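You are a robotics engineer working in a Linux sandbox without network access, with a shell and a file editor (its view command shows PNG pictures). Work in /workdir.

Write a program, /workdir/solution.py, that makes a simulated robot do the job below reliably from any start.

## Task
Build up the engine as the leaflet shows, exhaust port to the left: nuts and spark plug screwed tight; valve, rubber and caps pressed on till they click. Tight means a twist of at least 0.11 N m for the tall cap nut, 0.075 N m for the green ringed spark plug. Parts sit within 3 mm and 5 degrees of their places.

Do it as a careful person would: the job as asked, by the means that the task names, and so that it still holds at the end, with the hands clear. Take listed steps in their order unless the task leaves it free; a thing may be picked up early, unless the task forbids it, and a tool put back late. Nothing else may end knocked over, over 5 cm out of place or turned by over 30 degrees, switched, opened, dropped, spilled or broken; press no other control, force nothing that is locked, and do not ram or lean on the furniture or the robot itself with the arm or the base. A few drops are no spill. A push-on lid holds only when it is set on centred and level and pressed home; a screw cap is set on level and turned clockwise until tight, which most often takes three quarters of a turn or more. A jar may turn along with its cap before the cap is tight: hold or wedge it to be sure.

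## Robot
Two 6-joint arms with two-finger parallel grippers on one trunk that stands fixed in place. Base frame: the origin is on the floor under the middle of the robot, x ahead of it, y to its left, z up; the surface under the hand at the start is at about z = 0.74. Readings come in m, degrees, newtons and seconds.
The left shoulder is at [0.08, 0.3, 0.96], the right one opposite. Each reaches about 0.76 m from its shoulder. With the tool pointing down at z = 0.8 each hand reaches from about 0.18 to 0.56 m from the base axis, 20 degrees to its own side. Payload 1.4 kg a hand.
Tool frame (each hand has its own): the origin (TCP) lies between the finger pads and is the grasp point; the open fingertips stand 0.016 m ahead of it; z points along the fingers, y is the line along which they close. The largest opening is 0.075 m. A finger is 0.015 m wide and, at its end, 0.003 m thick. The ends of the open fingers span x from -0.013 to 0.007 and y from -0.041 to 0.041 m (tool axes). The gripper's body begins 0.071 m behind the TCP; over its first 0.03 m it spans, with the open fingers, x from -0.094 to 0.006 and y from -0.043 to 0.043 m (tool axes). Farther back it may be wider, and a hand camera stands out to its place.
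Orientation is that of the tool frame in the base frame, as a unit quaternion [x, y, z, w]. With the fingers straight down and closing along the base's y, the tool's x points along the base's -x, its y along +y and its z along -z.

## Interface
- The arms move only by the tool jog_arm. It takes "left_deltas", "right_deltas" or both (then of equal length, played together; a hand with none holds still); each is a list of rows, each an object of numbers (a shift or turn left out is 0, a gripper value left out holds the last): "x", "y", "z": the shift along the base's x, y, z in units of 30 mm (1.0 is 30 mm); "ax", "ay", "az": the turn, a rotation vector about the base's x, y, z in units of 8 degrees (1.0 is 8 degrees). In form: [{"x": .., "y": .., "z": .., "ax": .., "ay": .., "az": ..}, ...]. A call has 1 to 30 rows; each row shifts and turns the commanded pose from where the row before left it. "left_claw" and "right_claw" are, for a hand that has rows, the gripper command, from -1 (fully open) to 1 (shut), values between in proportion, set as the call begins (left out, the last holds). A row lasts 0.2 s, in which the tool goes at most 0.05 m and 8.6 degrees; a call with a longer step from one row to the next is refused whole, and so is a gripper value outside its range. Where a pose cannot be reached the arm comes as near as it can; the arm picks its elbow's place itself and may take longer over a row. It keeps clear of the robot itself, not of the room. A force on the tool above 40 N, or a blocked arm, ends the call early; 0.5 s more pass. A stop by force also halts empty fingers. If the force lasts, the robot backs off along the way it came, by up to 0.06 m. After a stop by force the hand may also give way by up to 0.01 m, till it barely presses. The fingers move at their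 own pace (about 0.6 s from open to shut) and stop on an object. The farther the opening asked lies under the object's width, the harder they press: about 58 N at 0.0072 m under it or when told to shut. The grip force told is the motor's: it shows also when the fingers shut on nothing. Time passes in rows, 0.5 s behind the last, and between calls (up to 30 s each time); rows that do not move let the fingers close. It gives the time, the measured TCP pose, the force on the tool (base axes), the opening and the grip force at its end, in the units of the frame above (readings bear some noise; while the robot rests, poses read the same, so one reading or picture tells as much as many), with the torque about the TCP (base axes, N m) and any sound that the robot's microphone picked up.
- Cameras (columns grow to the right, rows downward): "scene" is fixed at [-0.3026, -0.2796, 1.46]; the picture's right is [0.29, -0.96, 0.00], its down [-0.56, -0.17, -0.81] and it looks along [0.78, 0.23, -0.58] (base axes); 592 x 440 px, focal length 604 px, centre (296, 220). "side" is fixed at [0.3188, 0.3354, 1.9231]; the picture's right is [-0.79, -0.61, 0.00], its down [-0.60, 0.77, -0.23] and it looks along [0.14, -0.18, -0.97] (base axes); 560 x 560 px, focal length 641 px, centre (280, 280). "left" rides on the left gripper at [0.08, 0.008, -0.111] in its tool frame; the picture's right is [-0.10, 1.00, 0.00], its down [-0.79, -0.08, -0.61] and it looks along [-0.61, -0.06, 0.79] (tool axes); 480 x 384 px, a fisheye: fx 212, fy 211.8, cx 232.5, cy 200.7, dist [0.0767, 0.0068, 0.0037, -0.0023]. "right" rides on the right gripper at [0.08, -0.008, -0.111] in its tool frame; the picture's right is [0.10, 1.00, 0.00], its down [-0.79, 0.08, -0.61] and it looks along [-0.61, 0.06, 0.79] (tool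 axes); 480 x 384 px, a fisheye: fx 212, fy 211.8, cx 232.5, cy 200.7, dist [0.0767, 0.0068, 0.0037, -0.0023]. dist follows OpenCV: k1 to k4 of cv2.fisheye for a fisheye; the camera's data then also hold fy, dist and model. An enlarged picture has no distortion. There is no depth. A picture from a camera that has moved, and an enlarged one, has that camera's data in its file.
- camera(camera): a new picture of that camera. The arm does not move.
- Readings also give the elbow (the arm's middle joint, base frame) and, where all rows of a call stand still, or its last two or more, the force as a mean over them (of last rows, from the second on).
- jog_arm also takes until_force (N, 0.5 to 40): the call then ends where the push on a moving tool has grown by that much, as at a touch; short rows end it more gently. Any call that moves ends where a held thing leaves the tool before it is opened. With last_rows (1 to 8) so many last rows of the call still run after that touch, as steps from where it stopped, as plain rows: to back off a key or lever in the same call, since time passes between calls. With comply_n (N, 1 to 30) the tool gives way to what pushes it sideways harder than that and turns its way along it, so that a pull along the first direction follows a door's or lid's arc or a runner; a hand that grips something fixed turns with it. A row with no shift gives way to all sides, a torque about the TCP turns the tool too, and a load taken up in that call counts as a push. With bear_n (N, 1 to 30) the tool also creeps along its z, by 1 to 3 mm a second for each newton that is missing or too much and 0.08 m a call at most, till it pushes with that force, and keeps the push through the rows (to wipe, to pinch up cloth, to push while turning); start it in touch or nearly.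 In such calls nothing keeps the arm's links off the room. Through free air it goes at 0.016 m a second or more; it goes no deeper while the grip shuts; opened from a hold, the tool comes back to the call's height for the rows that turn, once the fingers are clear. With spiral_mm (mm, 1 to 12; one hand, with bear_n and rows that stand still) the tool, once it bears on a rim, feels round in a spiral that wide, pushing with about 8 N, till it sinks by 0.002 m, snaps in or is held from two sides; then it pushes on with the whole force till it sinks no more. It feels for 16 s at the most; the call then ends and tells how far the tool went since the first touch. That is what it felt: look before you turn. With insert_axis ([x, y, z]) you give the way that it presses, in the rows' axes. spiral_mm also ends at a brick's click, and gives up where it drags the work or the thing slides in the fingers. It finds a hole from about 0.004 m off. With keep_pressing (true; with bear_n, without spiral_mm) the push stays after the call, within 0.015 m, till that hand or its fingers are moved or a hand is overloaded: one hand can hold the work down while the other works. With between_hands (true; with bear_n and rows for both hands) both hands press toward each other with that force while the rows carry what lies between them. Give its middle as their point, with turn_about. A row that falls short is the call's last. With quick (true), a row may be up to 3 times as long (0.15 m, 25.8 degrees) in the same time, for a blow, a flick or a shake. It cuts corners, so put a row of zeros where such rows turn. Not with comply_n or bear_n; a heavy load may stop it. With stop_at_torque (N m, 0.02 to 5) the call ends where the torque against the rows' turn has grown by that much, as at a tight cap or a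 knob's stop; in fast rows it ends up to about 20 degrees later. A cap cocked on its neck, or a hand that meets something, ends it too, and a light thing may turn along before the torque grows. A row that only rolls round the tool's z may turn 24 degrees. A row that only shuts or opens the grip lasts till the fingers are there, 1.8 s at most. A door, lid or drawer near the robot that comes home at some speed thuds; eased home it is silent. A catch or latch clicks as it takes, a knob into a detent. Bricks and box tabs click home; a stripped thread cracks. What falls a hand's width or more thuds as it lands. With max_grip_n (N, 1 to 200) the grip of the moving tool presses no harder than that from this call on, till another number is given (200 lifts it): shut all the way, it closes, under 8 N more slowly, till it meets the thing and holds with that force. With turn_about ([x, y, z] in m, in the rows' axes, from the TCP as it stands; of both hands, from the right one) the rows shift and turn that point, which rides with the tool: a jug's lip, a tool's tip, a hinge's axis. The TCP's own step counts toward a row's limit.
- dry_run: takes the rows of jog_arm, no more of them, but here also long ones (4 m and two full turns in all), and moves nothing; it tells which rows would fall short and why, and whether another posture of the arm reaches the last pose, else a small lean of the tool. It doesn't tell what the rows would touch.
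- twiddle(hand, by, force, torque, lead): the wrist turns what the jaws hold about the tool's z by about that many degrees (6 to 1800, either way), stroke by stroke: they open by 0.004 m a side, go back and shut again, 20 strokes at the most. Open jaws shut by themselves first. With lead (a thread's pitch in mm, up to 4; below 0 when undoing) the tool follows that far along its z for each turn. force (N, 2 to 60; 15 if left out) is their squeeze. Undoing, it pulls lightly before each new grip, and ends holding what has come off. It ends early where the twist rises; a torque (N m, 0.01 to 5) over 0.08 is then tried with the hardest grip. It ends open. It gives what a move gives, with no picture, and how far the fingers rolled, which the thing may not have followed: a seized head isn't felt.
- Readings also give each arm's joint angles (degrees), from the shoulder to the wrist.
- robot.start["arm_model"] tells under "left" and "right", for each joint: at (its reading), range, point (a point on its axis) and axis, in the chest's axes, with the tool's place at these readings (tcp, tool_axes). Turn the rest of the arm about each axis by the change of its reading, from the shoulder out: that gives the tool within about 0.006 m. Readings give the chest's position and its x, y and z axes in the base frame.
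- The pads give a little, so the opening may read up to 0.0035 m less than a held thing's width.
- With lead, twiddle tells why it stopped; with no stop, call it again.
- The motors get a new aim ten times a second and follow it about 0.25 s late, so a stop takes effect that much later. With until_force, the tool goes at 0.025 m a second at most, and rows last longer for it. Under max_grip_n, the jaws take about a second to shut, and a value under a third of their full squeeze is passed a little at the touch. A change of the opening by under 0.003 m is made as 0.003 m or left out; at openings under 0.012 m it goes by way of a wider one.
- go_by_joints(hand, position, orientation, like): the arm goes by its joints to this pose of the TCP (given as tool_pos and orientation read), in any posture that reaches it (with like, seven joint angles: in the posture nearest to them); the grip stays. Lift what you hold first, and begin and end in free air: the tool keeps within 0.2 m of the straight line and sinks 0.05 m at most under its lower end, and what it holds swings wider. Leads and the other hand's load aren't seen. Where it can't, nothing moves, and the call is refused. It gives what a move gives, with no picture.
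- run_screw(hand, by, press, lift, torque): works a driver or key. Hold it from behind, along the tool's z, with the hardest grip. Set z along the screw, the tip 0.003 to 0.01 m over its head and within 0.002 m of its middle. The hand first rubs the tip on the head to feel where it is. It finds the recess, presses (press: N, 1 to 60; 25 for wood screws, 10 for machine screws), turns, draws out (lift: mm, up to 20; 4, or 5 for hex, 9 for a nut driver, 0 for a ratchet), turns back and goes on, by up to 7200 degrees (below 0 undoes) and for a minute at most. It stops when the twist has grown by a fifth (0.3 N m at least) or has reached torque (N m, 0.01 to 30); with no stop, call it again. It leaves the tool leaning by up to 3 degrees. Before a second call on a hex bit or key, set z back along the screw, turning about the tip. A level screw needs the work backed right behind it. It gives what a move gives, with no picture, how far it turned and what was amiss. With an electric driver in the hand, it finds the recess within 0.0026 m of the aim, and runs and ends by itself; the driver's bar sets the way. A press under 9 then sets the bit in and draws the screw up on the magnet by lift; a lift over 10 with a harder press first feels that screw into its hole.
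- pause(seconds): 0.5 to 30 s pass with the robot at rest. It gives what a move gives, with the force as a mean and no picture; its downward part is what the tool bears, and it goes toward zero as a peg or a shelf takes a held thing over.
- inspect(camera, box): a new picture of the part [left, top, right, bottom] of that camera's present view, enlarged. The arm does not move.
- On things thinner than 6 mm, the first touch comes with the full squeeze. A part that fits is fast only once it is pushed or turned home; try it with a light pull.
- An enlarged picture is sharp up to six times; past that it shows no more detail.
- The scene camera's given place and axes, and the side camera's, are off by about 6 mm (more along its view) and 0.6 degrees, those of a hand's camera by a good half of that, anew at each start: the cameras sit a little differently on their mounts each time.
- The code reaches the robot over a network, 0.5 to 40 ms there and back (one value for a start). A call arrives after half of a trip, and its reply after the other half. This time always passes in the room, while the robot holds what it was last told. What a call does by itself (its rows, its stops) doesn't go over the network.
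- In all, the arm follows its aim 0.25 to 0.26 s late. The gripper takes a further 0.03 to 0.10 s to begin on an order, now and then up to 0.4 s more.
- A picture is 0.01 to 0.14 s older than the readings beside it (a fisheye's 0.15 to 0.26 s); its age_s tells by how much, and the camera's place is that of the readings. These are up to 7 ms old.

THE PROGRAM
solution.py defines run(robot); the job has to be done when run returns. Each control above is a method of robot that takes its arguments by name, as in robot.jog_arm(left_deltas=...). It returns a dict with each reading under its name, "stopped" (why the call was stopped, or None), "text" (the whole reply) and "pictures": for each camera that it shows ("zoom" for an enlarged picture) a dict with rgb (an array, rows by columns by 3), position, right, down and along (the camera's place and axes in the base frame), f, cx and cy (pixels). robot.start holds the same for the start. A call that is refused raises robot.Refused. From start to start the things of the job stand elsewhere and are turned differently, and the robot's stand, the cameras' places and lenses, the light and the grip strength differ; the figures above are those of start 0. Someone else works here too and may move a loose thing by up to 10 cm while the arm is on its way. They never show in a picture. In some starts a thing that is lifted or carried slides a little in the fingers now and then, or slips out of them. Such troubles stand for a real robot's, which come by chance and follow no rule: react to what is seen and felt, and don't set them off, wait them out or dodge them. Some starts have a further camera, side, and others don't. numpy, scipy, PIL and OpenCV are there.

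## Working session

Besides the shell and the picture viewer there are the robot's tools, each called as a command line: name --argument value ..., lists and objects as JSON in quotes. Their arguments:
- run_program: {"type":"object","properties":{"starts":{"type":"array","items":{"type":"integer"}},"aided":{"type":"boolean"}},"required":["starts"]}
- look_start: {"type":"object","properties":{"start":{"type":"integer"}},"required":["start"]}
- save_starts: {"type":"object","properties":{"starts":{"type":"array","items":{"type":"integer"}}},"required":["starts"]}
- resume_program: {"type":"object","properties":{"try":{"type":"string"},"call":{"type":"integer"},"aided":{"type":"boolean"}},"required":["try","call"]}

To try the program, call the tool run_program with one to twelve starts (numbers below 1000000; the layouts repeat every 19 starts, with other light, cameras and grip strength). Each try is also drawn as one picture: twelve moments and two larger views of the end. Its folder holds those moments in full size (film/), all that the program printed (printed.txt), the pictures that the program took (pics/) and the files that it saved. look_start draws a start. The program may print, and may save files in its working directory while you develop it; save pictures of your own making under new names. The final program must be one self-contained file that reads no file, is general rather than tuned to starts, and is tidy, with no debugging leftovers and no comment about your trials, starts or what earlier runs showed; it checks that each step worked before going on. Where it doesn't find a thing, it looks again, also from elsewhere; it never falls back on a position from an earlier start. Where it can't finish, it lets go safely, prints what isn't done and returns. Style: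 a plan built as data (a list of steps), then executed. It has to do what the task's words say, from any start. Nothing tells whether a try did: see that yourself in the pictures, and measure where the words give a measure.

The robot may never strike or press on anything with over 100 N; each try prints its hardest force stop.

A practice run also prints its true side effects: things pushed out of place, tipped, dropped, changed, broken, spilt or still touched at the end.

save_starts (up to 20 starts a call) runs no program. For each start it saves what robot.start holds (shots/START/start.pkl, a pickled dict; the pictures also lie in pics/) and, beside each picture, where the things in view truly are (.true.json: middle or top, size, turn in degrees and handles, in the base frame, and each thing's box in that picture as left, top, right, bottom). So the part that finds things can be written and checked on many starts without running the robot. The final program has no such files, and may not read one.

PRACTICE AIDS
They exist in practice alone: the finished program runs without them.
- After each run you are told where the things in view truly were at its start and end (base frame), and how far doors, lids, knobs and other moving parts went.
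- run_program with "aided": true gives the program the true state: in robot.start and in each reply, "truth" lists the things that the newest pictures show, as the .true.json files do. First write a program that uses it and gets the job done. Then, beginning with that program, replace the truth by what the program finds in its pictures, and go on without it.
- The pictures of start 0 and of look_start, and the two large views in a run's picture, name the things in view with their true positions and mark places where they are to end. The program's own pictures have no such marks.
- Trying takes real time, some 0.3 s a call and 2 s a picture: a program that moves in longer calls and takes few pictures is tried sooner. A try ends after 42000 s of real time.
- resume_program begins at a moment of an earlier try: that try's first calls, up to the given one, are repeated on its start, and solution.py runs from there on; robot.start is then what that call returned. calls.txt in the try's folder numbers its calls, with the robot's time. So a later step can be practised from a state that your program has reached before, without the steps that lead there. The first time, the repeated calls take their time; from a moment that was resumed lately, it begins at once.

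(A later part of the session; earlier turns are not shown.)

```bash
cd /workdir; for s in 144 125 106 138 100 76; do echo "== $s"; grep "drag\|rake\|head:\|force" runs/090_start$s/log.txt | cut -c1-220 | head -30; done
```

```text
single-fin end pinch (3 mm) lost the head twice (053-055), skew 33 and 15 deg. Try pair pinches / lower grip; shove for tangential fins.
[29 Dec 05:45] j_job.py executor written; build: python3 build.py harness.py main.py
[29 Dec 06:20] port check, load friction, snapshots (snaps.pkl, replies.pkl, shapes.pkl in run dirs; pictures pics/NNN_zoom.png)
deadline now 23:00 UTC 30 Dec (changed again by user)
== 144
105 rake left [-72.44 -19.41   0.  ] 57.00
114 rake at [-1.07  0.16 -0.12  0.88  0.72 -0.02]
115 rake down [-1.25  0.98 -6.11  0.75  0.86 -0.08]
116 raked [ 0.36 10.56 -4.85  1.61  0.06  0.66]
== 125
99 rake left [-72.44 -19.41   0.  ] 57.00
107 rake at [ 0.42  0.14 -0.18  0.54  0.1   0.57]
108 rake down [-1.3  -0.54 -6.14  0.54  0.61  0.5 ]
109 raked [ 1.94  9.01 -4.03  1.51 -0.45  1.52]
118 rake left [  0. 115.   0.] 63.00
126 rake at [ 0.01  0.56  0.68  0.44 -0.06 -0.1 ]
127 rake down [-1.22  0.83 -4.04  0.43  0.31 -0.07]
128 raked [-7.3  -6.92 -5.4  -1.09  2.23 -0.63]
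== 106
109 rake left [-72.44 -19.41   0.  ] 57.00
117 rake at [ 0.75  0.02 -0.15 -1.8   0.28  0.68]
118 rake down [ 0.63 -0.29 -1.73 -1.74  0.39  0.71]
119 raked [ 3.05  7.97 -2.5  -1.14 -0.25  1.52]
128 rake left [ 0. 85.  0.] 51.00
140 rake at [ 5.9  -0.44  6.61  0.18 -2.39  0.1 ]
142 rake down [ 5.82 -0.49  5.28  0.16 -2.38  0.11]
143 raked [  0.63 -13.08   1.23  -1.05  -0.93  -1.25]
152 rake left [-42.5   73.61   0.  ] 51.00
164 rake at [ 5.86  0.46  6.39  0.7  -1.91 -0.22]
166 rake down [ 5.76  0.23  4.89  0.62 -1.92 -0.29]
167 raked [  4.35 -14.27   1.63  -0.71  -1.73  -2.16]
== 138
112 rake left [-72.44 -19.41   0.  ] 54.00
121 rake at [ 0.25 -0.14 -0.91  0.61  0.24  1.77]
122 rake down [-0.96  0.58 -5.93  0.71  0.61  1.7 ]
123 raked [ 4.74  9.91 -5.37  0.85 -0.17  3.49]
== 100
105 rake left [-72.44 -19.41   0.  ] 54.00
114 rake at [-0.1   0.09  0.39  0.69 -0.17 -0.41]
115 rake down [-2.14  0.66 -5.49  0.78  0.37 -0.4 ]
116 raked [-0.82  5.72 -5.    0.58  0.28  0.58]
125 rake left [ 0. 25.  0.] 45.00
137 rake at [ 1.1   1.59 -1.44  0.08 -0.59 -0.78]
139 rake down [ 0.81  1.69 -2.15  0.16 -0.54 -0.74]
140 raked [ -2.84 -12.73  -1.66  -0.74  -0.49  -2.75]
149 drag plan [('left', 'hold 92 lean 45', 'skew 0', 17, False)]
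164 drag [-0.5  -0.87  0.  ] [-25.02 -43.3    0.     0.     0.   -30.  ] 12
165 dragged 2.80 [-2.25  0.42  0.08  0.36  0.49  0.5 ]
== 76
108 rake left [-75.   0.   0.] 54.00
118 rake at [-0.21  0.36  0.27 -1.02  0.19  0.5 ]
119 rake down [-1.46  0.39 -4.63 -1.    0.58  0.49]
120 raked [ 1.18  3.23 -4.11 -1.09 -0.29  0.49]
129 rake left [-17.68  17.68   0.  ] 45.00
141 rake at [ 5.71 -0.2   6.64  0.3  -2.08  0.07]
143 rake down [ 5.86 -0.21  5.85  0.17 -2.12  0.1 ]
head: the left arm was stopped: stopped in row 4 (left hand): the force on the tool passed its limit at 40 N (the readings are from after the stop); the commanded pose is now the measured one
152 rake left [-17.68  17.68   0.  ] 45.00
164 rake at [ 6.55  1.53  6.33 -0.12 -2.94  0.51]
166 rake down [ 6.44  1.83  5.33 -0.04 -2.91  0.57]
167 raked [ 5.61 -5.66  0.76 -0.07 -2.67 -0.46]
176 drag plan [('left', 'hold 92 lean 45', 'skew 0', 12, False)]
191 drag [ 0.64 -0.77  0.  ] [ 19.32 -22.99   0.    -0.     0.   -30.  ] 12
192 dragged 2.70 [-2.05 -3.33 -0.05 -0.    0.33  0.02]
```

```bash
cd /workdir; df -h . | tail -1; wc -l src/*.py; diff -r src bak/src_088 | head -300
```

```text
/dev/vda        252G   26G   56G  32% /
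   287 src/a_geometry.py
   264 src/b_shapes.py
   321 src/c_vision.py
   154 src/d_linkage.py
   561 src/e_arm.py
   187 src/f_start.py
   609 src/g_parts.py
   283 src/gr_finder.py
   194 src/gs_survey.py
   601 src/h_skills.py
    28 src/i_plan.py
   379 src/j_job.py
  3868 total
diff -r src/g_parts.py bak/src_088/g_parts.py
188c188
<         self.kind, self.fitted, self.shunned, self.sure, self.astray = kind, False, 0.0, True, False
---
>         self.kind, self.fitted, self.shunned, self.sure = kind, False, 0.0, True
350,351c350,352
< def on_tips(point, R):
<     """The poses of the hand, turned in these ways, in which the lowest edge of the fingertips is at a point."""
---
> def fingertips(point, rolls=(0,)):
>     """Poses of the hand in which the lowest edge of the fingertips is at a point."""
>     R = stance(*every(range(0, 360, 15), range(0, 60, 6), rolls) * DEG)
356,360d356
< def fingertips(point, rolls=(0,)):
<     """Poses of the hand for touching a point from above."""
<     return on_tips(point, stance(*every(range(0, 360, 15), range(0, 60, 6), rolls) * DEG))
< 
< 
517c513
< def fin_hooks(part):
---
> def hooks(part):
527,536c523,524
< def hole_hooks(arms, part):
<     """Poses in which a corner of the shut fingertips is over one of the head's stud holes, and their costs."""
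<     R = stance(*every(np.arange(-48, 49, 6) + [[90], [270]], range(42, 70, 3), range(-60, 61, 10)) * DEG)
<     poses = np.concatenate([on_tips(np.array([x, y, 12]) * MM, R[R[:, 1, 2] * y < 0]) for x, y in STUDS])
<     poses = part.T @ shifted(poses, 1.5 * MM * unit(poses[:, :3, 2] * [1, 1, 0]))
<     poses = poses[np.max([arm.linkage.readings(poses)[1] for arm in arms], 0) > 0]
<     balls = hand_balls(0.005)
<     poses = poses[~arms[0].room.touching(carried(shifted(poses, 3 * MM * Z), balls[balls[:, 2] > -0.045]), [])]
<     return poses, -1 / poses[:, 2, 2] + 2 * poses[:, 2, 1] ** 2 + 2 * (poses[:, :3, 2] @ part.T[:3, 0]) ** 2
< 
---
> def plan_rake(arms, part, tried):
>     """The arm and the pose that rest the fingertips on a part, and the shift that takes it into the open; or None.
538,539c526,527
< def best_rake(arms, part, tried, poses, costs, lengths, ways):
<     """The best of these poses with its arm, and the best shift of these lengths and ways; or None."""
---
>     The head is too heavy for that, and is drawn by a fin. Poses and shifts like those that have been tried are
>     the less likely to help."""
541c529,535
<     if not len(poses) or best_touch(arms, poses, costs, 0.0, [part])[0] is None:
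---
>     poses = fingertips(np.r_[part.centre()[:2], skin[:, 2].max()], range(-90, 91, 30))
>     costs = steepness(poses) + abs(poses[:, 2, 1]) + sum(likeness(poses, T) for _, T, _ in tried)
>     lengths, ways = (0.015, 0.025, 0.035, 0.05), level(polygon(1.0, 24), 0)
>     if part.kind is HEAD:
>         poses, costs = hooks(part)
>         lengths, ways = np.arange(0.025, 0.16, 0.01), ways[np.abs(ways @ part.T[:3, 0]) > 0.85]
>     if best_touch(arms, poses, costs, 0.0, [part])[0] is None:
560,578d553
< def plan_rake(arms, part, tried):
<     """The arm and the pose that rest the fingertips on a part, and the shift that takes it into the open; or None.
< 
<     The head is too heavy for that. It is drawn by a fin, or by a hole if no fin can be hooked or squarely pinched.
<     Poses and shifts like those that have been tried are the less likely to help."""
<     ways = level(polygon(1.0, 24), 0)
<     if part.kind is not HEAD:
<         top = carried(part.T, part.shape.skin)[:, 2].max()
<         poses = fingertips(np.r_[part.centre()[:2], top], range(-90, 91, 30))
<         costs = steepness(poses) + abs(poses[:, 2, 1]) + sum(likeness(poses, T) for _, T, _ in tried)
<         return best_rake(arms, part, tried, poses, costs, (0.015, 0.025, 0.035, 0.05), ways)
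<     lengths, across = np.arange(0.025, 0.16, 0.01), np.abs(ways @ part.T[:3, 0])
<     plan = best_rake(arms, part, tried, *fin_hooks(part), lengths, ways[across > 0.85])
<     drags = filter(None, (plan_drag(arm, part) for arm in arms))
<     if plan or any(norm(rotvec(drag.skew[:3, :3])) < 17 * DEG for drag in drags):
<         return plan
<     return best_rake(arms, part, tried, *hole_hooks(arms, part), lengths[:6], ways[across < 0.75])
< 
< 
582c557
<     rim = np.c_[level(np.vstack([polygon(0.05, 12), [0, 0]]), TABLE + 0.014 - centre[2]), np.full(13, 0.013)]
---
>     rim = np.c_[level(np.vstack([polygon(0.05, 12), [0, 0]]), -0.002), np.full(13, 0.013)]
diff -r src/gs_survey.py bak/src_088/gs_survey.py
162c162
<         if not views and not part.astray:
---
>         if not views:
diff -r src/h_skills.py bak/src_088/h_skills.py
113d112
<                 part.astray = True
170c169,170
<         arm.settle(T, tries=6)
---
>         if part.kind is not HEAD:
>             arm.settle(T)
223c223
<                 arm.load.astray, arm.load = True, None
---
>                 arm.load = None
```

```bash
cd /workdir; cat src/h_skills.py | sed -n 1,300p
```

```text
# ---------------------------------------------------------------- handling parts

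TIPS = 0.01 * Z  # where the fingers hold a thing, in the tool's frame


class Hands(Survey):
    """Taking parts up and putting them down."""

    def examine(self, arm, part, slack=0.012, doubt=0.005, twists=(0, -6, 6, -12, 12)):
        """Find a resting part again in a close picture. Gives its match, or None if other things hide it."""
        view, start = arm.picture(part.centre(), part.shape.radius + slack), part.T.copy()
        motions = [about(part.centre(), rot(Z * a * DEG)) for a in twists]
        whole, shown, sure = (len(visible(view, part, covers, 999)[0])
                              for covers in ([], self.covers(arm), self.covers(arm) + [self.room.trunk]))
        if shown < 0.25 * whole + 10:
            return None
        match = refind(view, part, self.covers(arm), part.spun(motions), slack, np.array([doubt, doubt, 0.0015]),
                       (1.5 * DEG, 1.5 * DEG, 8 * DEG), np.eye(3))[0]
        trace('examine', part.name, match, G6(start, part.T))
        show(view, [part], 'examine')
        if match < 0.6:
            part.T = start
        return match if match >= 0.6 or sure > 0.7 * shown else None

    def fit_load(self, arm, view, slack, most):
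        """Fit the load to a picture; it may have slid by a slack, and swung in the fingers by so many degrees."""
        axes, tips = arm.hand.T[:3, :3], apply(arm.hand.T, TIPS)
        motions = [about(tips, rot(axes[:, 1] * a * DEG)) for a in sorted(range(-most, most + 1, 6), key=abs)]
        return refind(view, arm.load, self.covers(arm), arm.load.spun(motions), slack,
                      np.array([0.25, 0.1, 0.25]) * slack, (2 * DEG, 5 * DEG, 3 * DEG), axes, arm.grips)

    def examine_load(self, arm):
        """Find how the part sits in the fingers. Tells whether it was made out."""
        part, axes = arm.load, arm.hand.T[:3, :3]
        arm.check_load()
        start, tips, best = part.T.copy(), apply(arm.hand.T, TIPS), (0.5, part.T.copy())
        for slack, most, handicap in ((0.006, 12, 0), (0.016, 30, 0.06)):
            view = arm.picture(part.centre(), part.shape.radius + slack + 0.002)
            match, edges = self.fit_load(arm, view, slack, most)
            trace('load', part.name, match, edges, G6(start, part.T), 'opening', arm.opening * 1000)
            show(view, [part], 'load')
            best = max(best, (match * min(edges / 30, 1) - handicap, part.T), key=lambda result: result[0])
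            part.T = start
            if match > part.kind.plain:
                break
        part.T = best[1]
        if part.shape.radius > 0.04 and best[0] < part.kind.plain:
            return hunt(view, part, self.covers(arm), tips, axes, arm.grips, best[0], part.kind.plain + 0.08) > 0.6
        return best[0] > 0.5

    def check_ends(self, arm):
        """Make sure that the load does not fit its picture better end for end."""
        part, start, matches = arm.load, arm.load.T.copy(), []
        view = arm.picture(part.centre(), part.shape.radius + 0.008)
        for T in (start, start @ part.kind.twins[0]):
            part.T = T.copy()
            match, edges = self.fit_load(arm, view, 0.006, 12)
            matches.append(match * min(edges / 30, 1))
        trace('ends', np.array(matches))
        if matches[1] > max(matches[0] + 0.1, 0.82):
            raise Trouble(f"the {part.name} is the wrong way round in the fingers")
        part.T = start

    def get_level(self, arm, point):
        """Learn from a wide picture of the big things round a point how high the hand is."""
        view = arm.picture(point, 0.16)
        bodies = [body for body in self.things(BLOCK, BOARD, RACK) if norm(body.centre() - point) < 0.2]
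        free = [arm.hand.doubt(0.002, 0.005)]
        free += [body.doubt((0.003, 0.003, 1e-5), (1e-5, 1e-5, 0.02)) for body in bodies]
        fit([(view, body) for body in bodies + [self.engine]], free, self.covers(arm), reach=6 * MM)
        trace('level', G6(arm.hand.prior, arm.hand.T))
        arm.learn()

    def get_round(self, arm, T):
        """Lower the open fingers round a part to a pose. If one of them lands on it, they go up and aim anew."""
        way = exit_way(T)
        for most in (8 * MM, 12 * MM):
            arm.glide(shifted(T, MM * way), step=0.005)
            short = gap(T, arm.hand.T)[:3] @ way
            if short < most:
                return
            trace('landed', G6(T, arm.hand.T))
            arm.glide(shifted(T, (short + 6 * MM) * way), step=0.005)
            arm.settle(shifted(T, (short + 5 * MM) * way))
        arm.lift(HOVER * way)
        raise Trouble("a finger has landed on it")

    def grasp(self, move, part, force):
        """Shut the fingers on a part, with a look at it from several heights on the way down."""
        arm, start, way = move.arm, part.T, exit_way(part.T @ move.grasp)

        def tool(height):
            return shifted(part.spun_to(start) @ move.grasp, height * way)

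        arm.other.park()
        arm.jaws(move.opening)
        heights = [0.08, HOVER, 0.014]
        path, room = arm.postures(np.array([tool(height) for height in np.linspace(0.08, HOVER, 4)]))
        if room.min() < 2 * DEG or arm.free(path) < 7 * MM:
            del heights[0]
        arm.travel(arm.postures(tool(heights[0]))[0], rest=3)
        self.get_level(arm, part.centre())
        seen = False
        for height in heights:
            if height < heights[0]:
                arm.glide(tool(height), step=0.007, rest=3, free=True)
            match = self.examine(arm, part, *((0.004, 0.001) if seen else (0.012, 0.002)))
            if match is not None and match < 0.6 and seen:
                match = self.examine(arm, part, 0.012, 0.002)
            if match is not None and match < (0.42 if seen else 0.6) and height <= HOVER:
                part.astray = True
                raise Trouble(f"the {part.name} is not where it was")
            seen |= match is not None and match >= 0.6
        self.get_round(arm, tool(0))
        thin = part.shape.high[2] < 3 * MM
        arm.settle(tool(-0.5 * MM * thin), tries=9)
        if thin and gap(tool(0), arm.hand.T)[2] > 0.4 * MM:
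            arm.sink(arm.hand.T[:3, 3], gap(tool(0), arm.hand.T)[2] + 0.6 * MM)
        arm.jaws(0, force, rows=7)
        trace('grip', arm.opening * 1000, 'of', move.width * 1000, arm.reply[arm.side + '_grasp_force'], G6(tool(0), arm.hand.T))
        if not 0.55 * move.width < arm.opening < move.width + (9 if move.drag else 4) * MM:
            arm.jaws(move.opening, rows=4)
            arm.lift(HOVER * way)
            raise Trouble(f"the fingers have missed the {part.name}")
        return (inv(arm.hand.T) @ tool(0))[1, 3] * Y

    def take(self, move, part):
        """Pick a part up. Tells whether it was made out in the fingers."""
        arm, way = move.arm, exit_way(part.T @ move.grasp)
        centring = self.grasp(move, part, part.kind.grip)
        part.T, part.parent = shifted(move.skew @ inv(arm.hand.T) @ part.T, -centring), arm.hand
        arm.load, arm.gripped = part, arm.opening
        arm.lift(HOVER * way, rest=3)
        arm.retreat()
        return self.examine_load(arm)

    def drag(self, move, part):
        """Slide a part over the bench to where it can be picked up."""
        arm = move.arm
        self.grasp(move, part, 20)
        self.examine(arm, part, 0.02, twists=range(-36, 37, 6))
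        motions = way_nearer(arm, part)
        poses, pull = motions @ arm.hand.T, unit(apply(motions[-1], part.centre()) - part.centre())
        path = arm.divided([arm.q, *arm.postures(poses)[0]], 0.008, 3 * DEG)[1:]
        trace('drag', pull, G6(part.T, motions[-1] @ part.T), len(path))
        lead = arm.leaning(0.7 * part.kind.weight * pull, poses[0, :3, 3])
        arm.follow(path, push=np.outer(np.linspace(1, 0.5, len(path)), lead))
        trace('dragged', arm.opening * 1000, G6(poses[-1], arm.hand.T))
        if arm.opening > 0.5 * move.width:
            part.T = motions[-1] @ part.T
        arm.play([arm.q] * 2)
        arm.jaws(move.opening, rows=4)
        arm.lift(HOVER * exit_way(arm.hand.T), step=0.006)
        arm.retreat()

    def rake(self, part, arm, T, shift, force):
        """Set the fingertips on a part, in a pose of the hand, and draw it along by a shift while they push down."""
        centre = part.centre()
        trace('rake', arm.side, shift * 1000, angle(T[:3, 2], -Z) / DEG)
        arm.other.park()
        arm.jaws(0, 20, rows=3)
        arm.travel(arm.postures(shifted(T, HOVER * Z))[0], rest=3)
        self.get_level(arm, centre)
        if (self.examine(arm, part, doubt=0.002) or 1) < 0.42:
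            raise Trouble(f"the {part.name} is not where it was")
        T = shifted(T, part.centre() - centre + 4 * MM * Z)
        arm.glide(T, step=0.007, free=True)
        arm.settle(T, tries=6)
        trace('rake at', G6(T, arm.hand.T))
        arm.sink(T[:3, 3], gap(T, arm.hand.T)[2] + 6 * MM)
        trace('rake down', G6(T, arm.hand.T))
        shares = np.r_[np.linspace(0, 1, max(round(norm(shift) / 0.008), 10)), 1, 1, 1]
        path = arm.postures(np.array([shifted(arm.hand.T, shift * share) for share in shares]))[0]
        lead = arm.leaning(0.7 * part.kind.weight * unit(shift) - force * Z, T[:3, 3])
        arm.follow(path, rest=1, push=np.outer(np.r_[np.ones(len(path) - 1), 0.3], lead))
        trace('raked', G6(shifted(T, shift), arm.hand.T))
        arm.play([arm.q])
        arm.lift(HOVER * Z)
        arm.retreat()
        part.T = shifted(part.T, 0.7 * shift)

    def release(self, arm, rise=HOVER, least=3 * MM):
        """Let the load go and rise from it. The fingers open by the least margin, or wider if there is room."""
        part, arm.load = arm.load, None
        part.hand_over(None)
        arm.play([arm.q] * 2)
        shift = rise * exit_way(arm.hand.T)
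        path = arm.postures(np.array([arm.hand.T, shifted(arm.hand.T, shift / 2)]))[0]
        free = [wide for wide in MARGINS if arm.clearance(path, arm.opening + 2 * wide, [part], table=False) > 3 * MM]
        arm.jaws(min(arm.opening + 2 * max([least] + free) + 1.5 * MM, MOST_OPEN), rows=4)
        arm.lift(shift, step=0.006, rest=3)

    def put_down(self, arm, planned=None):
        """Set the load on the bench: as planned, if the hold allows it."""
        part = arm.load
        for _ in range(3):
            spin = None if planned is None else Station(arm, part, planned, taking=False).best()
            T, hold = way_down(arm) if spin is None else planned @ spin, part.T
            arm.travel(arm.postures(shifted(T, 0.025 * Z) @ inv(hold))[0], rest=3)
            self.examine_load(arm)
            T = T @ inv(part.spun_to(hold)) @ part.T
            if norm(between(hold, part.spun_to(hold)) * SPAN) < 4 * MM:
                break
        self.get_level(arm, T[:3, 3])
        arm.glide(shifted(T, 4 * MM * Z) @ inv(part.T), step=0.007, rest=0)
        arm.glide(shifted(T, -4 * MM * Z) @ inv(part.T), step=0.002)
        trace('put down', spin is not None, G6(T, part.world()))
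        self.release(arm, least=5 * MM)
        part.T = pose((*part.T[:2, 3], T[2, 3]), T[:3, :3])
        part.T = part.rested(self.room)

    def recover(self, keep=None):
        """Bring both hands into the open, and empty but for a part that may be kept."""
        for arm in self.arms:
            if arm.load is not None:
                arm.play([arm.q] * 3)
            elif norm(gap(arm.modelled(), arm.hand.T)[:3]) > 8 * MM:
                arm.forget()
            if arm.has_lost():
                arm.load.hand_over(None)
                arm.load.astray, arm.load = True, None
            if arm.load is None and arm.reply[arm.side + "_grasp_force"] > 4:
                arm.jaws(min(arm.opening + 0.008, MOST_OPEN), rows=4)
            arm.retreat()
        for arm in self.arms:
            if arm.load not in (None, keep):
                arm.other.park()
                self.put_down(arm)


# ---------------------------------------------------------------- fitting parts

class Fitter(Hands):
    """Work at the engine."""

    def __init__(self, robot):
        super().__init__(robot)
        self.tips, self.watched, self.strokes = None, False, []

    def marks(self, point):
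        """The things on the engine by which a camera finds its place near a point."""
        self.tips = self.tips or Body("tips", stud_tips_shape(), np.eye(4), self.engine)
        return [self.engine, self.tips] + [body for body in self.room.bodies if getattr(body, "fitted", False)
                                           and norm(body.centre() - point) < 0.07 + 1.5 * body.shape.radius]

    def wide_view(self, arm, point):
        """A picture of a point and of much of the engine."""
        view = arm.picture((point + self.place(30, 0, 70)) / 2, 0.11)
        view.covers += self.covers(arm)
        return view

    def lock_on(self, view, marks):
        """Fit a hand's pose to the marks in its picture, from further first guesses if need be. Gives the match."""
        arm, pairs, results = view.arm, [(view, body) for body in marks], []
        told = arm.hand.T

        def first_guesses():
            yield told
            yield arm.modelled()
            for body in sorted(marks, key=lambda body: -len(visible(view, body, [], 999)[0]))[:2]:
                arm.hand.T = arm.modelled()
                shrink = max(2, round(0.0007 / view.pixel_size(body.centre())))
                for _, _, glance in guesses(view, body, [], [np.eye(4)], 20, shrink):
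                    yield inv(glance) @ arm.modelled()

        for guess in first_guesses():
            arm.hand.T = guess
            arm.hand.doubt(0.003, 0.01)
            fit(pairs, [arm.hand], reach=6 * MM)
            match = overall(fit(pairs, [arm.hand], reach=1.5 * MM))
            results.append((match - 0.03 * bool(results) - 4 * norm(gap(told, arm.hand.T)[:3]), match, arm.hand.T))
            if match > 0.78:
                break
        _, match, arm.hand.T = max(results, key=lambda result: result[0])
        trace('lock', arm.side, np.array([r[1] for r in results]), G6(told, arm.hand.T))
        if match < 0.5:
            arm.hand.T = told
        return match

    def orient(self, arm, point):
        """Learn from a wide picture of the engine where the hand is. Gives the match."""
        match = self.lock_on(self.wide_view(arm, point), self.marks(point))
        arm.learn()
        return match

    def watch(self, arm, mouth, path):
        """Bring the other arm's camera to where it sees a mouth from the side. Tells whether it got there."""
        part, point = arm.load, mouth[:3, 3]
        hand = Frame(shifted(mouth, 3 * MM * Z) @ inv(part.T))
        bodies = [Body(body.name, body.shape, body.T, hand) for body in arm.cover()]
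        bodies += [body for body in self.room.bodies if body is not part]
        ahead = unit(point - apply(hand.T, arm.mount[:3, 3]))
        held = Body(part.name, part.shape, part.T, hand)

        def want(eyes):
            return 6 * (unit(point - eyes) @ ahead) ** 2

        def sees(share, eye):
```

```bash
cd /workdir; sed -n 505,609p src/g_parts.py; sed -n '/rake left/,$p' runs/090_start76/log.txt | cut -c1-200 | head -70
```

```text
def remoteness(arms, T):
    """How far a pose is beyond the easy reach of the arms."""
    return max(min(norm((T[:3, 3] - arm.linkage.foot)[:2]) for arm in arms) - 0.64, 0)


def plan_drag(arm, part):
    """The move by which an arm takes hold of a part to slide it, or None."""
    station = Station(arm, part, part.T, skews=skews_by(range(-42, 43, 7), range(-49, 50, 7)), dragging=True).screen()
    hold = station.cheapest()
    return None if hold is None else Move(station, None, hold)


def fin_hooks(part):
    """Poses in which the shut fingers lie across an outer fin of the head, their tips behind it, and their costs."""
    R = stance(*every(np.arange(-30, 31, 10) + [[0], [180]], range(42, 70, 3), range(-60, 61, 15)) * DEG)
    past, side = np.minimum(17 / np.abs(R[:, 0, 2]), -15 / R[:, 2, 2]), np.clip(4 * R[:, 2, 1], -1, 1)
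    edge = np.c_[np.full(len(R), FINGER_EDGE), -side * (2.8 + 0.175 * past), 16 - past]
    crest = np.sign(R[:, :1, 2]) * -41.5 * X + 32 * Z
    slope = -R[:, 2, 2] - 0.175 * np.abs(R[:, 2, 1])
    return part.T @ poses_of((crest - (R @ edge[..., None])[..., 0]) * MM, R), 1 / slope + 2 * R[:, 1, 2] ** 2


def hole_hooks(arms, part):
    """Poses in which a corner of the shut fingertips is over one of the head's stud holes, and their costs."""
    R = stance(*every(np.arange(-48, 49, 6) + [[90], [270]], range(42, 70, 3), range(-60, 61, 10)) * DEG)
    poses = np.concatenate([on_tips(np.array([x, y, 12]) * MM, R[R[:, 1, 2] * y < 0]) for x, y in STUDS])
    poses = part.T @ shifted(poses, 1.5 * MM * unit(poses[:, :3, 2] * [1, 1, 0]))
    poses = poses[np.max([arm.linkage.readings(poses)[1] for arm in arms], 0) > 0]
    balls = hand_balls(0.005)
    poses = poses[~arms[0].room.touching(carried(shifted(poses, 3 * MM * Z), balls[balls[:, 2] > -0.045]), [])]
    return poses, -1 / poses[:, 2, 2] + 2 * poses[:, 2, 1] ** 2 + 2 * (poses[:, :3, 2] @ part.T[:3, 0]) ** 2


def best_rake(arms, part, tried, poses, costs, lengths, ways):
    """The best of these poses with its arm, and the best shift of these lengths and ways; or None."""
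    room, skin, options = arms[0].room, carried(part.T, part.shape.skin), []
    if not len(poses) or best_touch(arms, poses, costs, 0.0, [part])[0] is None:
        return None
    least = min(room.clearance(skin + [0, 0, MM, 0], [part], table=False), MM) - MM
    for length, way in itertools.product(lengths, ways):
        passed = skin + np.outer(np.linspace(0.2, 1, 5), np.r_[length * way, 0])[:, None] + [0, 0, MM, 0]
        T = room.dropped(part.shape, shifted(part.T, length * way))
        if room.clearance(passed, [part], table=False) > least and on_bench(room, T[:3, 3]):
            free = room.clearance(passed[-1], [part], table=False)
            cost = min(awkwardness(arms, part, T), 9) + 3 * math.exp(-free / 0.01) + 60 * remoteness(arms, T)
            cost += sum(math.exp(-(angle(way, shift) / 0.3) ** 2) for _, _, shift in tried)
            options.append((cost + 20 * length, length * way))
    for _, shift in sorted(options, key=lambda option: option[0]):
        backward = np.where((poses[:, :3, 2] @ shift < 0) | (part.kind is not HEAD), 0, np.inf)
        arm, T = best_touch(arms, poses, costs + backward, 0.0, [part], shift=shift)
        if arm is not None:
            return arm, T, shift
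    return None


def plan_rake(arms, part, tried):
    """The arm and the pose that rest the fingertips on a part, and the shift that takes it into the open; or None.

    The head is too heavy for that. It is drawn by a fin, or by a hole if no fin can be hooked or squarely pinched.
    Poses and shifts like those that have been tried are the less likely to help."""
    ways = level(polygon(1.0, 24), 0)
    if part.kind is not HEAD:
        top = carried(part.T, part.shape.skin)[:, 2].max()
        poses = fingertips(np.r_[part.centre()[:2], top], range(-90, 91, 30))
        costs = steepness(poses) + abs(poses[:, 2, 1]) + sum(likeness(poses, T) for _, T, _ in tried)
        return best_rake(arms, part, tried, poses, costs, (0.015, 0.025, 0.035, 0.05), ways)
    lengths, across = np.arange(0.025, 0.16, 0.01), np.abs(ways @ part.T[:3, 0])
    plan = best_rake(arms, part, tried, *fin_hooks(part), lengths, ways[across > 0.85])
    drags = filter(None, (plan_drag(arm, part) for arm in arms))
    if plan or any(norm(rotvec(drag.skew[:3, :3])) < 17 * DEG for drag in drags):
        return plan
    return best_rake(arms, part, tried, *hole_hooks(arms, part), lengths[:6], ways[across < 0.75])


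def way_nearer(arm, part):
    """The motions that slide a part, which the hand has hold of, to an easy reach with its y towards the shoulder."""
    centre, shares, options = part.centre(), np.linspace(0, 1, 7)[1:], []
    rim = np.c_[level(np.vstack([polygon(0.05, 12), [0, 0]]), TABLE + 0.014 - centre[2]), np.full(13, 0.013)]
    for length, way in itertools.product(np.arange(0.03, 0.26, 0.02), level(polygon(1.0, 36), 0)):
        out = centre + length * way - arm.linkage.foot
        balls = rim + np.c_[centre + length * np.outer(np.linspace(0.2, 1, 9), way), np.zeros(9)][:, None]
        free = arm.room.clearance(balls, [part], table=False) if norm(out[:2]) < 0.72 else -1
        for twist in np.arange(-90, 91, 10) * DEG if free > 0 else ():
            askew = wrap(heading(part.T[:3, 1]) + twist - heading(out), math.pi)
            cost = ((norm(out[:2]) - 0.52) / 0.07) ** 2 + (askew / 0.5) ** 2 + twist ** 2 + 4 * length
            options.append((cost + 3 * math.exp(-free / 0.012), length * way, twist))
    for _, shift, twist in sorted(options, key=lambda option: option[0]):
        motions = np.array([shifted(about(centre, rot(Z * twist * share)), shift * share) for share in shares])
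        path, room = arm.postures(motions @ arm.hand.T)
        if room[0] > 0 and room[1:].min() > 4 * DEG and arm.clearance(path[1:], 0.02, [part], table=False) > 2 * MM:
            return motions
    raise Trouble(f"there is no room to slide the {part.name}")


def plan_aside(arms, part):
    """The move that takes a part to a free spot, else one that just takes it up; or None."""
    stations = [[Station(arm, part, part.T).screen()] for arm in arms]
    ways = [(toll, *cheapest_way(stations, [np.inf], [Station(arm, part, T) for arm in arms], 1))
            for T, toll in stopovers(arms[0].room, arms, part) if norm(T[:3, 3] - part.T[:3, 3]) > 0.06]
    moves = min(ways, key=lambda way: way[0] + way[2], default=(0, [], 0))[1]
    if moves:
        return moves[0]
    able = [row[0] for row in stations if row[0].cheapest() is not None]
    station = min(able, key=lambda one: one.costs.min(), default=None)
    return station and Move(station, None, station.cheapest())
108 rake left [-75.   0.   0.] 54.00
112 level [0. 0. 0. 0. 0. 0.]
113 examine head 0.91 [ 0.34 -2.12  1.25  0.31  0.08 -0.04]
114 settle [ 3.07 -1.81  1.46  0.05 -0.2   0.01]
115    step left [ 0.    0.    0.   -0.74  0.52  0.  ] share [  nan   nan   nan  1.27 -0.06   nan] boost [1.7  1.15 1.15 1.15 1.15 1.15] friction [ 0.    0.    0.   -1.14  1.04  0.  ]
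115 settle [-0.5  -1.59 -2.5   0.08  0.19 -0.02]
116    step left [0.   0.   0.   0.51 0.53 0.  ] share [ nan  nan  nan 1.52 0.19  nan] boost [1.7  1.15 1.15 1.15 1.35 1.15] friction [0.   0.   0.   1.14 1.04 0.  ]
116 settle [ 0.61 -1.39 -1.49  0.1  -0.01  0.01]
117    step left [ 0.    0.    0.    0.    0.39 -0.64] share [  nan   nan   nan   nan -0.04  0.93] boost [1.7  1.15 1.15 1.15 1.47 1.15] friction [ 0.    0.    0.    0.    1.04 -0.95]
117 settle [ 0.76 -0.76 -1.31  0.25 -0.05 -0.1 ]
118    step left [ 0.    0.    0.    0.    0.   -0.51] share [ nan  nan  nan  nan  nan 0.79] boost [1.7  1.15 1.15 1.15 1.15 1.15] friction [ 0.    0.    0.    0.    0.   -0.95]
118 settle [ 0.21 -0.36 -0.27  0.36 -0.07 -0.17]
118 rake at [-0.21  0.36  0.27 -1.02  0.19  0.5 ]
119   sink 6.27 short 0.92
119 rake down [-1.46  0.39 -4.63 -1.    0.58  0.49]
120 raked [ 1.18  3.23 -4.11 -1.09 -0.29  0.49]
129 look at head (array([-16.53,   6.78,  -0.96,  -0.1 ,  -0.3 ,   6.51]), 1.02)
129 plan head 4.14 [('left', 'hold 12 lean 48', 'skew 21', 47, ([0.0, 0.0, 0.16], 1.0))]
AT [731. 247. 740.] 116
129 rake left [-17.68  17.68   0.  ] 45.00
133 level [-0.05  0.45  0.42  0.13  0.07  0.04]
134 examine head 0.84 [-0.6  -0.17  0.7   0.43  0.13 -0.02]
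135 settle [-3.36  1.96 -7.25 -0.1   0.36  0.09]
136    step left [ 0.    0.    1.33 -0.8  -0.65  0.  ] share [ nan  nan 0.42 1.82 0.26  nan] boost [1.7  1.15 1.15 1.15 1.15 1.15] friction [ 0.    0.    0.97 -1.08 -1.04  0.  ]
136 settle [-5.49  1.28 -7.18 -0.14  0.67  0.05]
137    step left [ 0.    0.    0.98  0.   -0.41 -1.15] share [  nan   nan  0.27   nan -0.04  0.79] boost [1.7  1.15 1.15 1.15 1.27 1.15] friction [ 0.    0.    0.97  0.   -1.04 -0.94]
137 settle [-5.98  0.71 -6.98  0.05  0.69 -0.19]
138    step left [ 0.    0.    0.    2.14 -0.29  0.  ] share [ nan  nan  nan 0.03 0.02  nan] boost [1.7  1.15 1.15 1.15 1.47 1.15] friction [ 0.    0.    0.    1.09 -1.04  0.  ]
138 settle [-5.75  0.61 -6.67  0.07  0.66 -0.22]
139    step left [ 0.    0.    0.    2.05 -0.26  0.  ] share [  nan   nan   nan -0.01  0.01   nan] boost [1.7  1.15 1.15 1.35 1.67 1.15] friction [ 0.    0.    0.    1.08 -1.04  0.  ]
139 settle [-5.73  0.51 -6.77  0.05  0.67 -0.19]
140    step left [ 0.    0.    0.    2.07 -0.23  0.  ] share [ nan  nan  nan 0.01 0.01  nan] boost [1.7  1.15 1.15 1.55 1.87 1.15] friction [ 0.    0.    0.    1.08 -1.04  0.  ]
140 settle [-5.76  0.41 -6.58  0.05  0.67 -0.2 ]
141    step left [0.   0.   0.   2.13 0.   0.53] share [ nan  nan  nan 0.04  nan 1.4 ] boost [1.7  1.15 1.15 1.75 1.15 1.15] friction [0.   0.   0.   1.08 0.   0.94]
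141 rake at [ 5.71 -0.2   6.64  0.3  -2.08  0.07]
142   sink 12.64 short 12.17
143   sink 12.64 short 11.46
143 rake down [ 5.86 -0.21  5.85  0.17 -2.12  0.1 ]
head: the left arm was stopped: stopped in row 4 (left hand): the force on the tool passed its limit at 40 N (the readings are from after the stop); the commanded pose is now the measured one
CK call 144 t 261 cpu 144 trouble
152 look at head (array([ 1.33, -0.49, -0.44, -0.18, -0.08, -0.49]), 1.06)
152 plan head 4.17 [('left', 'hold 12 lean 48', 'skew 21', 47, ([-0.0, 0.0, 0.16], 1.0))]
AT [731. 246. 740.] 115
152 rake left [-17.68  17.68   0.  ] 45.00
156 level [0.48 0.52 0.69 0.11 0.08 0.04]
157 examine head 0.85 [0.41 1.27 1.07 0.54 0.18 0.17]
158 settle [-2.23  2.5  -7.74 -0.05  0.34 -0.  ]
159    step left [ 0.    0.64  0.    0.   -0.82 -0.66] share [ nan 0.08  nan  nan 0.21 0.67] boost [1.7  1.15 1.15 1.15 1.15 1.15] friction [ 0.    2.    0.    0.   -1.05 -0.94]
159 settle [-2.81  1.82 -7.89 -0.    0.35 -0.16]
160    step left [ 0.    0.65  0.    0.   -0.58 -1.07] share [ nan 0.08  nan  nan 0.18 0.65] boost [1.7  1.35 1.15 1.15 1.27 1.15] friction [ 0.    2.    0.    0.   -1.05 -0.94]
160 settle [-2.94  1.44 -7.63  0.11  0.3  -0.35]
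161    step left [ 0.    0.    1.59 -1.18 -0.46  0.73] share [ nan  nan 0.57 1.6  0.62 0.87] boost [1.7  1.15 1.15 1.15 1.39 1.15] friction [ 0.    0.    0.97 -1.02 -1.05  0.94]
161 settle [-5.46  0.05 -7.49 -0.09  0.75 -0.27]
162    step left [0.   0.   1.11 0.   0.   0.  ] share [ nan  nan 0.68  nan  nan  nan] boost [1.7  1.15 1.15 1.15 1.15 1.15] friction [0.   0.   0.97 0.   0.   0.  ]
162 settle [-7.32 -1.12 -6.74 -0.07  1.08 -0.29]
163    step left [0.   0.   0.   2.35 0.36 0.  ] share [  nan   nan   nan  0.04 -0.07   nan] boost [1.7  1.15 1.15 1.15 1.15 1.15] friction [0.   0.   0.   1.03 1.05 0.  ]
163 settle [-7.22 -1.83 -6.75 -0.1   1.07 -0.29]
164    step left [0.   0.   0.   2.34 0.59 0.  ] share [ nan  nan  nan 0.06 1.01  nan] boost [1.7  1.15 1.15 1.35 1.35 1.15] friction [0.   0.   0.   1.03 1.05 0.  ]
164 rake at [ 6.55  1.53  6.33 -0.12 -2.94  0.51]
165   sink 12.33 short 11.16
166   sink 12.33 short 11.23
166 rake down [ 6.44  1.83  5.33 -0.04 -2.91  0.57]
167 raked [ 5.61 -5.66  0.76 -0.07 -2.67 -0.46]
176 look at head (array([ 8.39, -0.1 , -0.88, -0.26, -0.26,  8.75]), 1.07)
176 plan head 4.22 [('left', 'hold 12 lean 48', 'skew 21', 47, ([0.0, 0.0, 0.16], 1.0))]
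176 drag plan [('left', 'hold 92 lean 45', 'skew 0', 12, False)]
AT [728. 260. 740.] 124
180 level [ 0.17 -0.47 -1.43 -0.06 -0.07 -0.  ]
181 examine head 0.75 [-0.19  0.74 -0.06  0.18  0.05  0.08]
183 examine head 0.71 [ 0.04 -0.18  0.43 -0.09 -0.1  -0.1 ]
```

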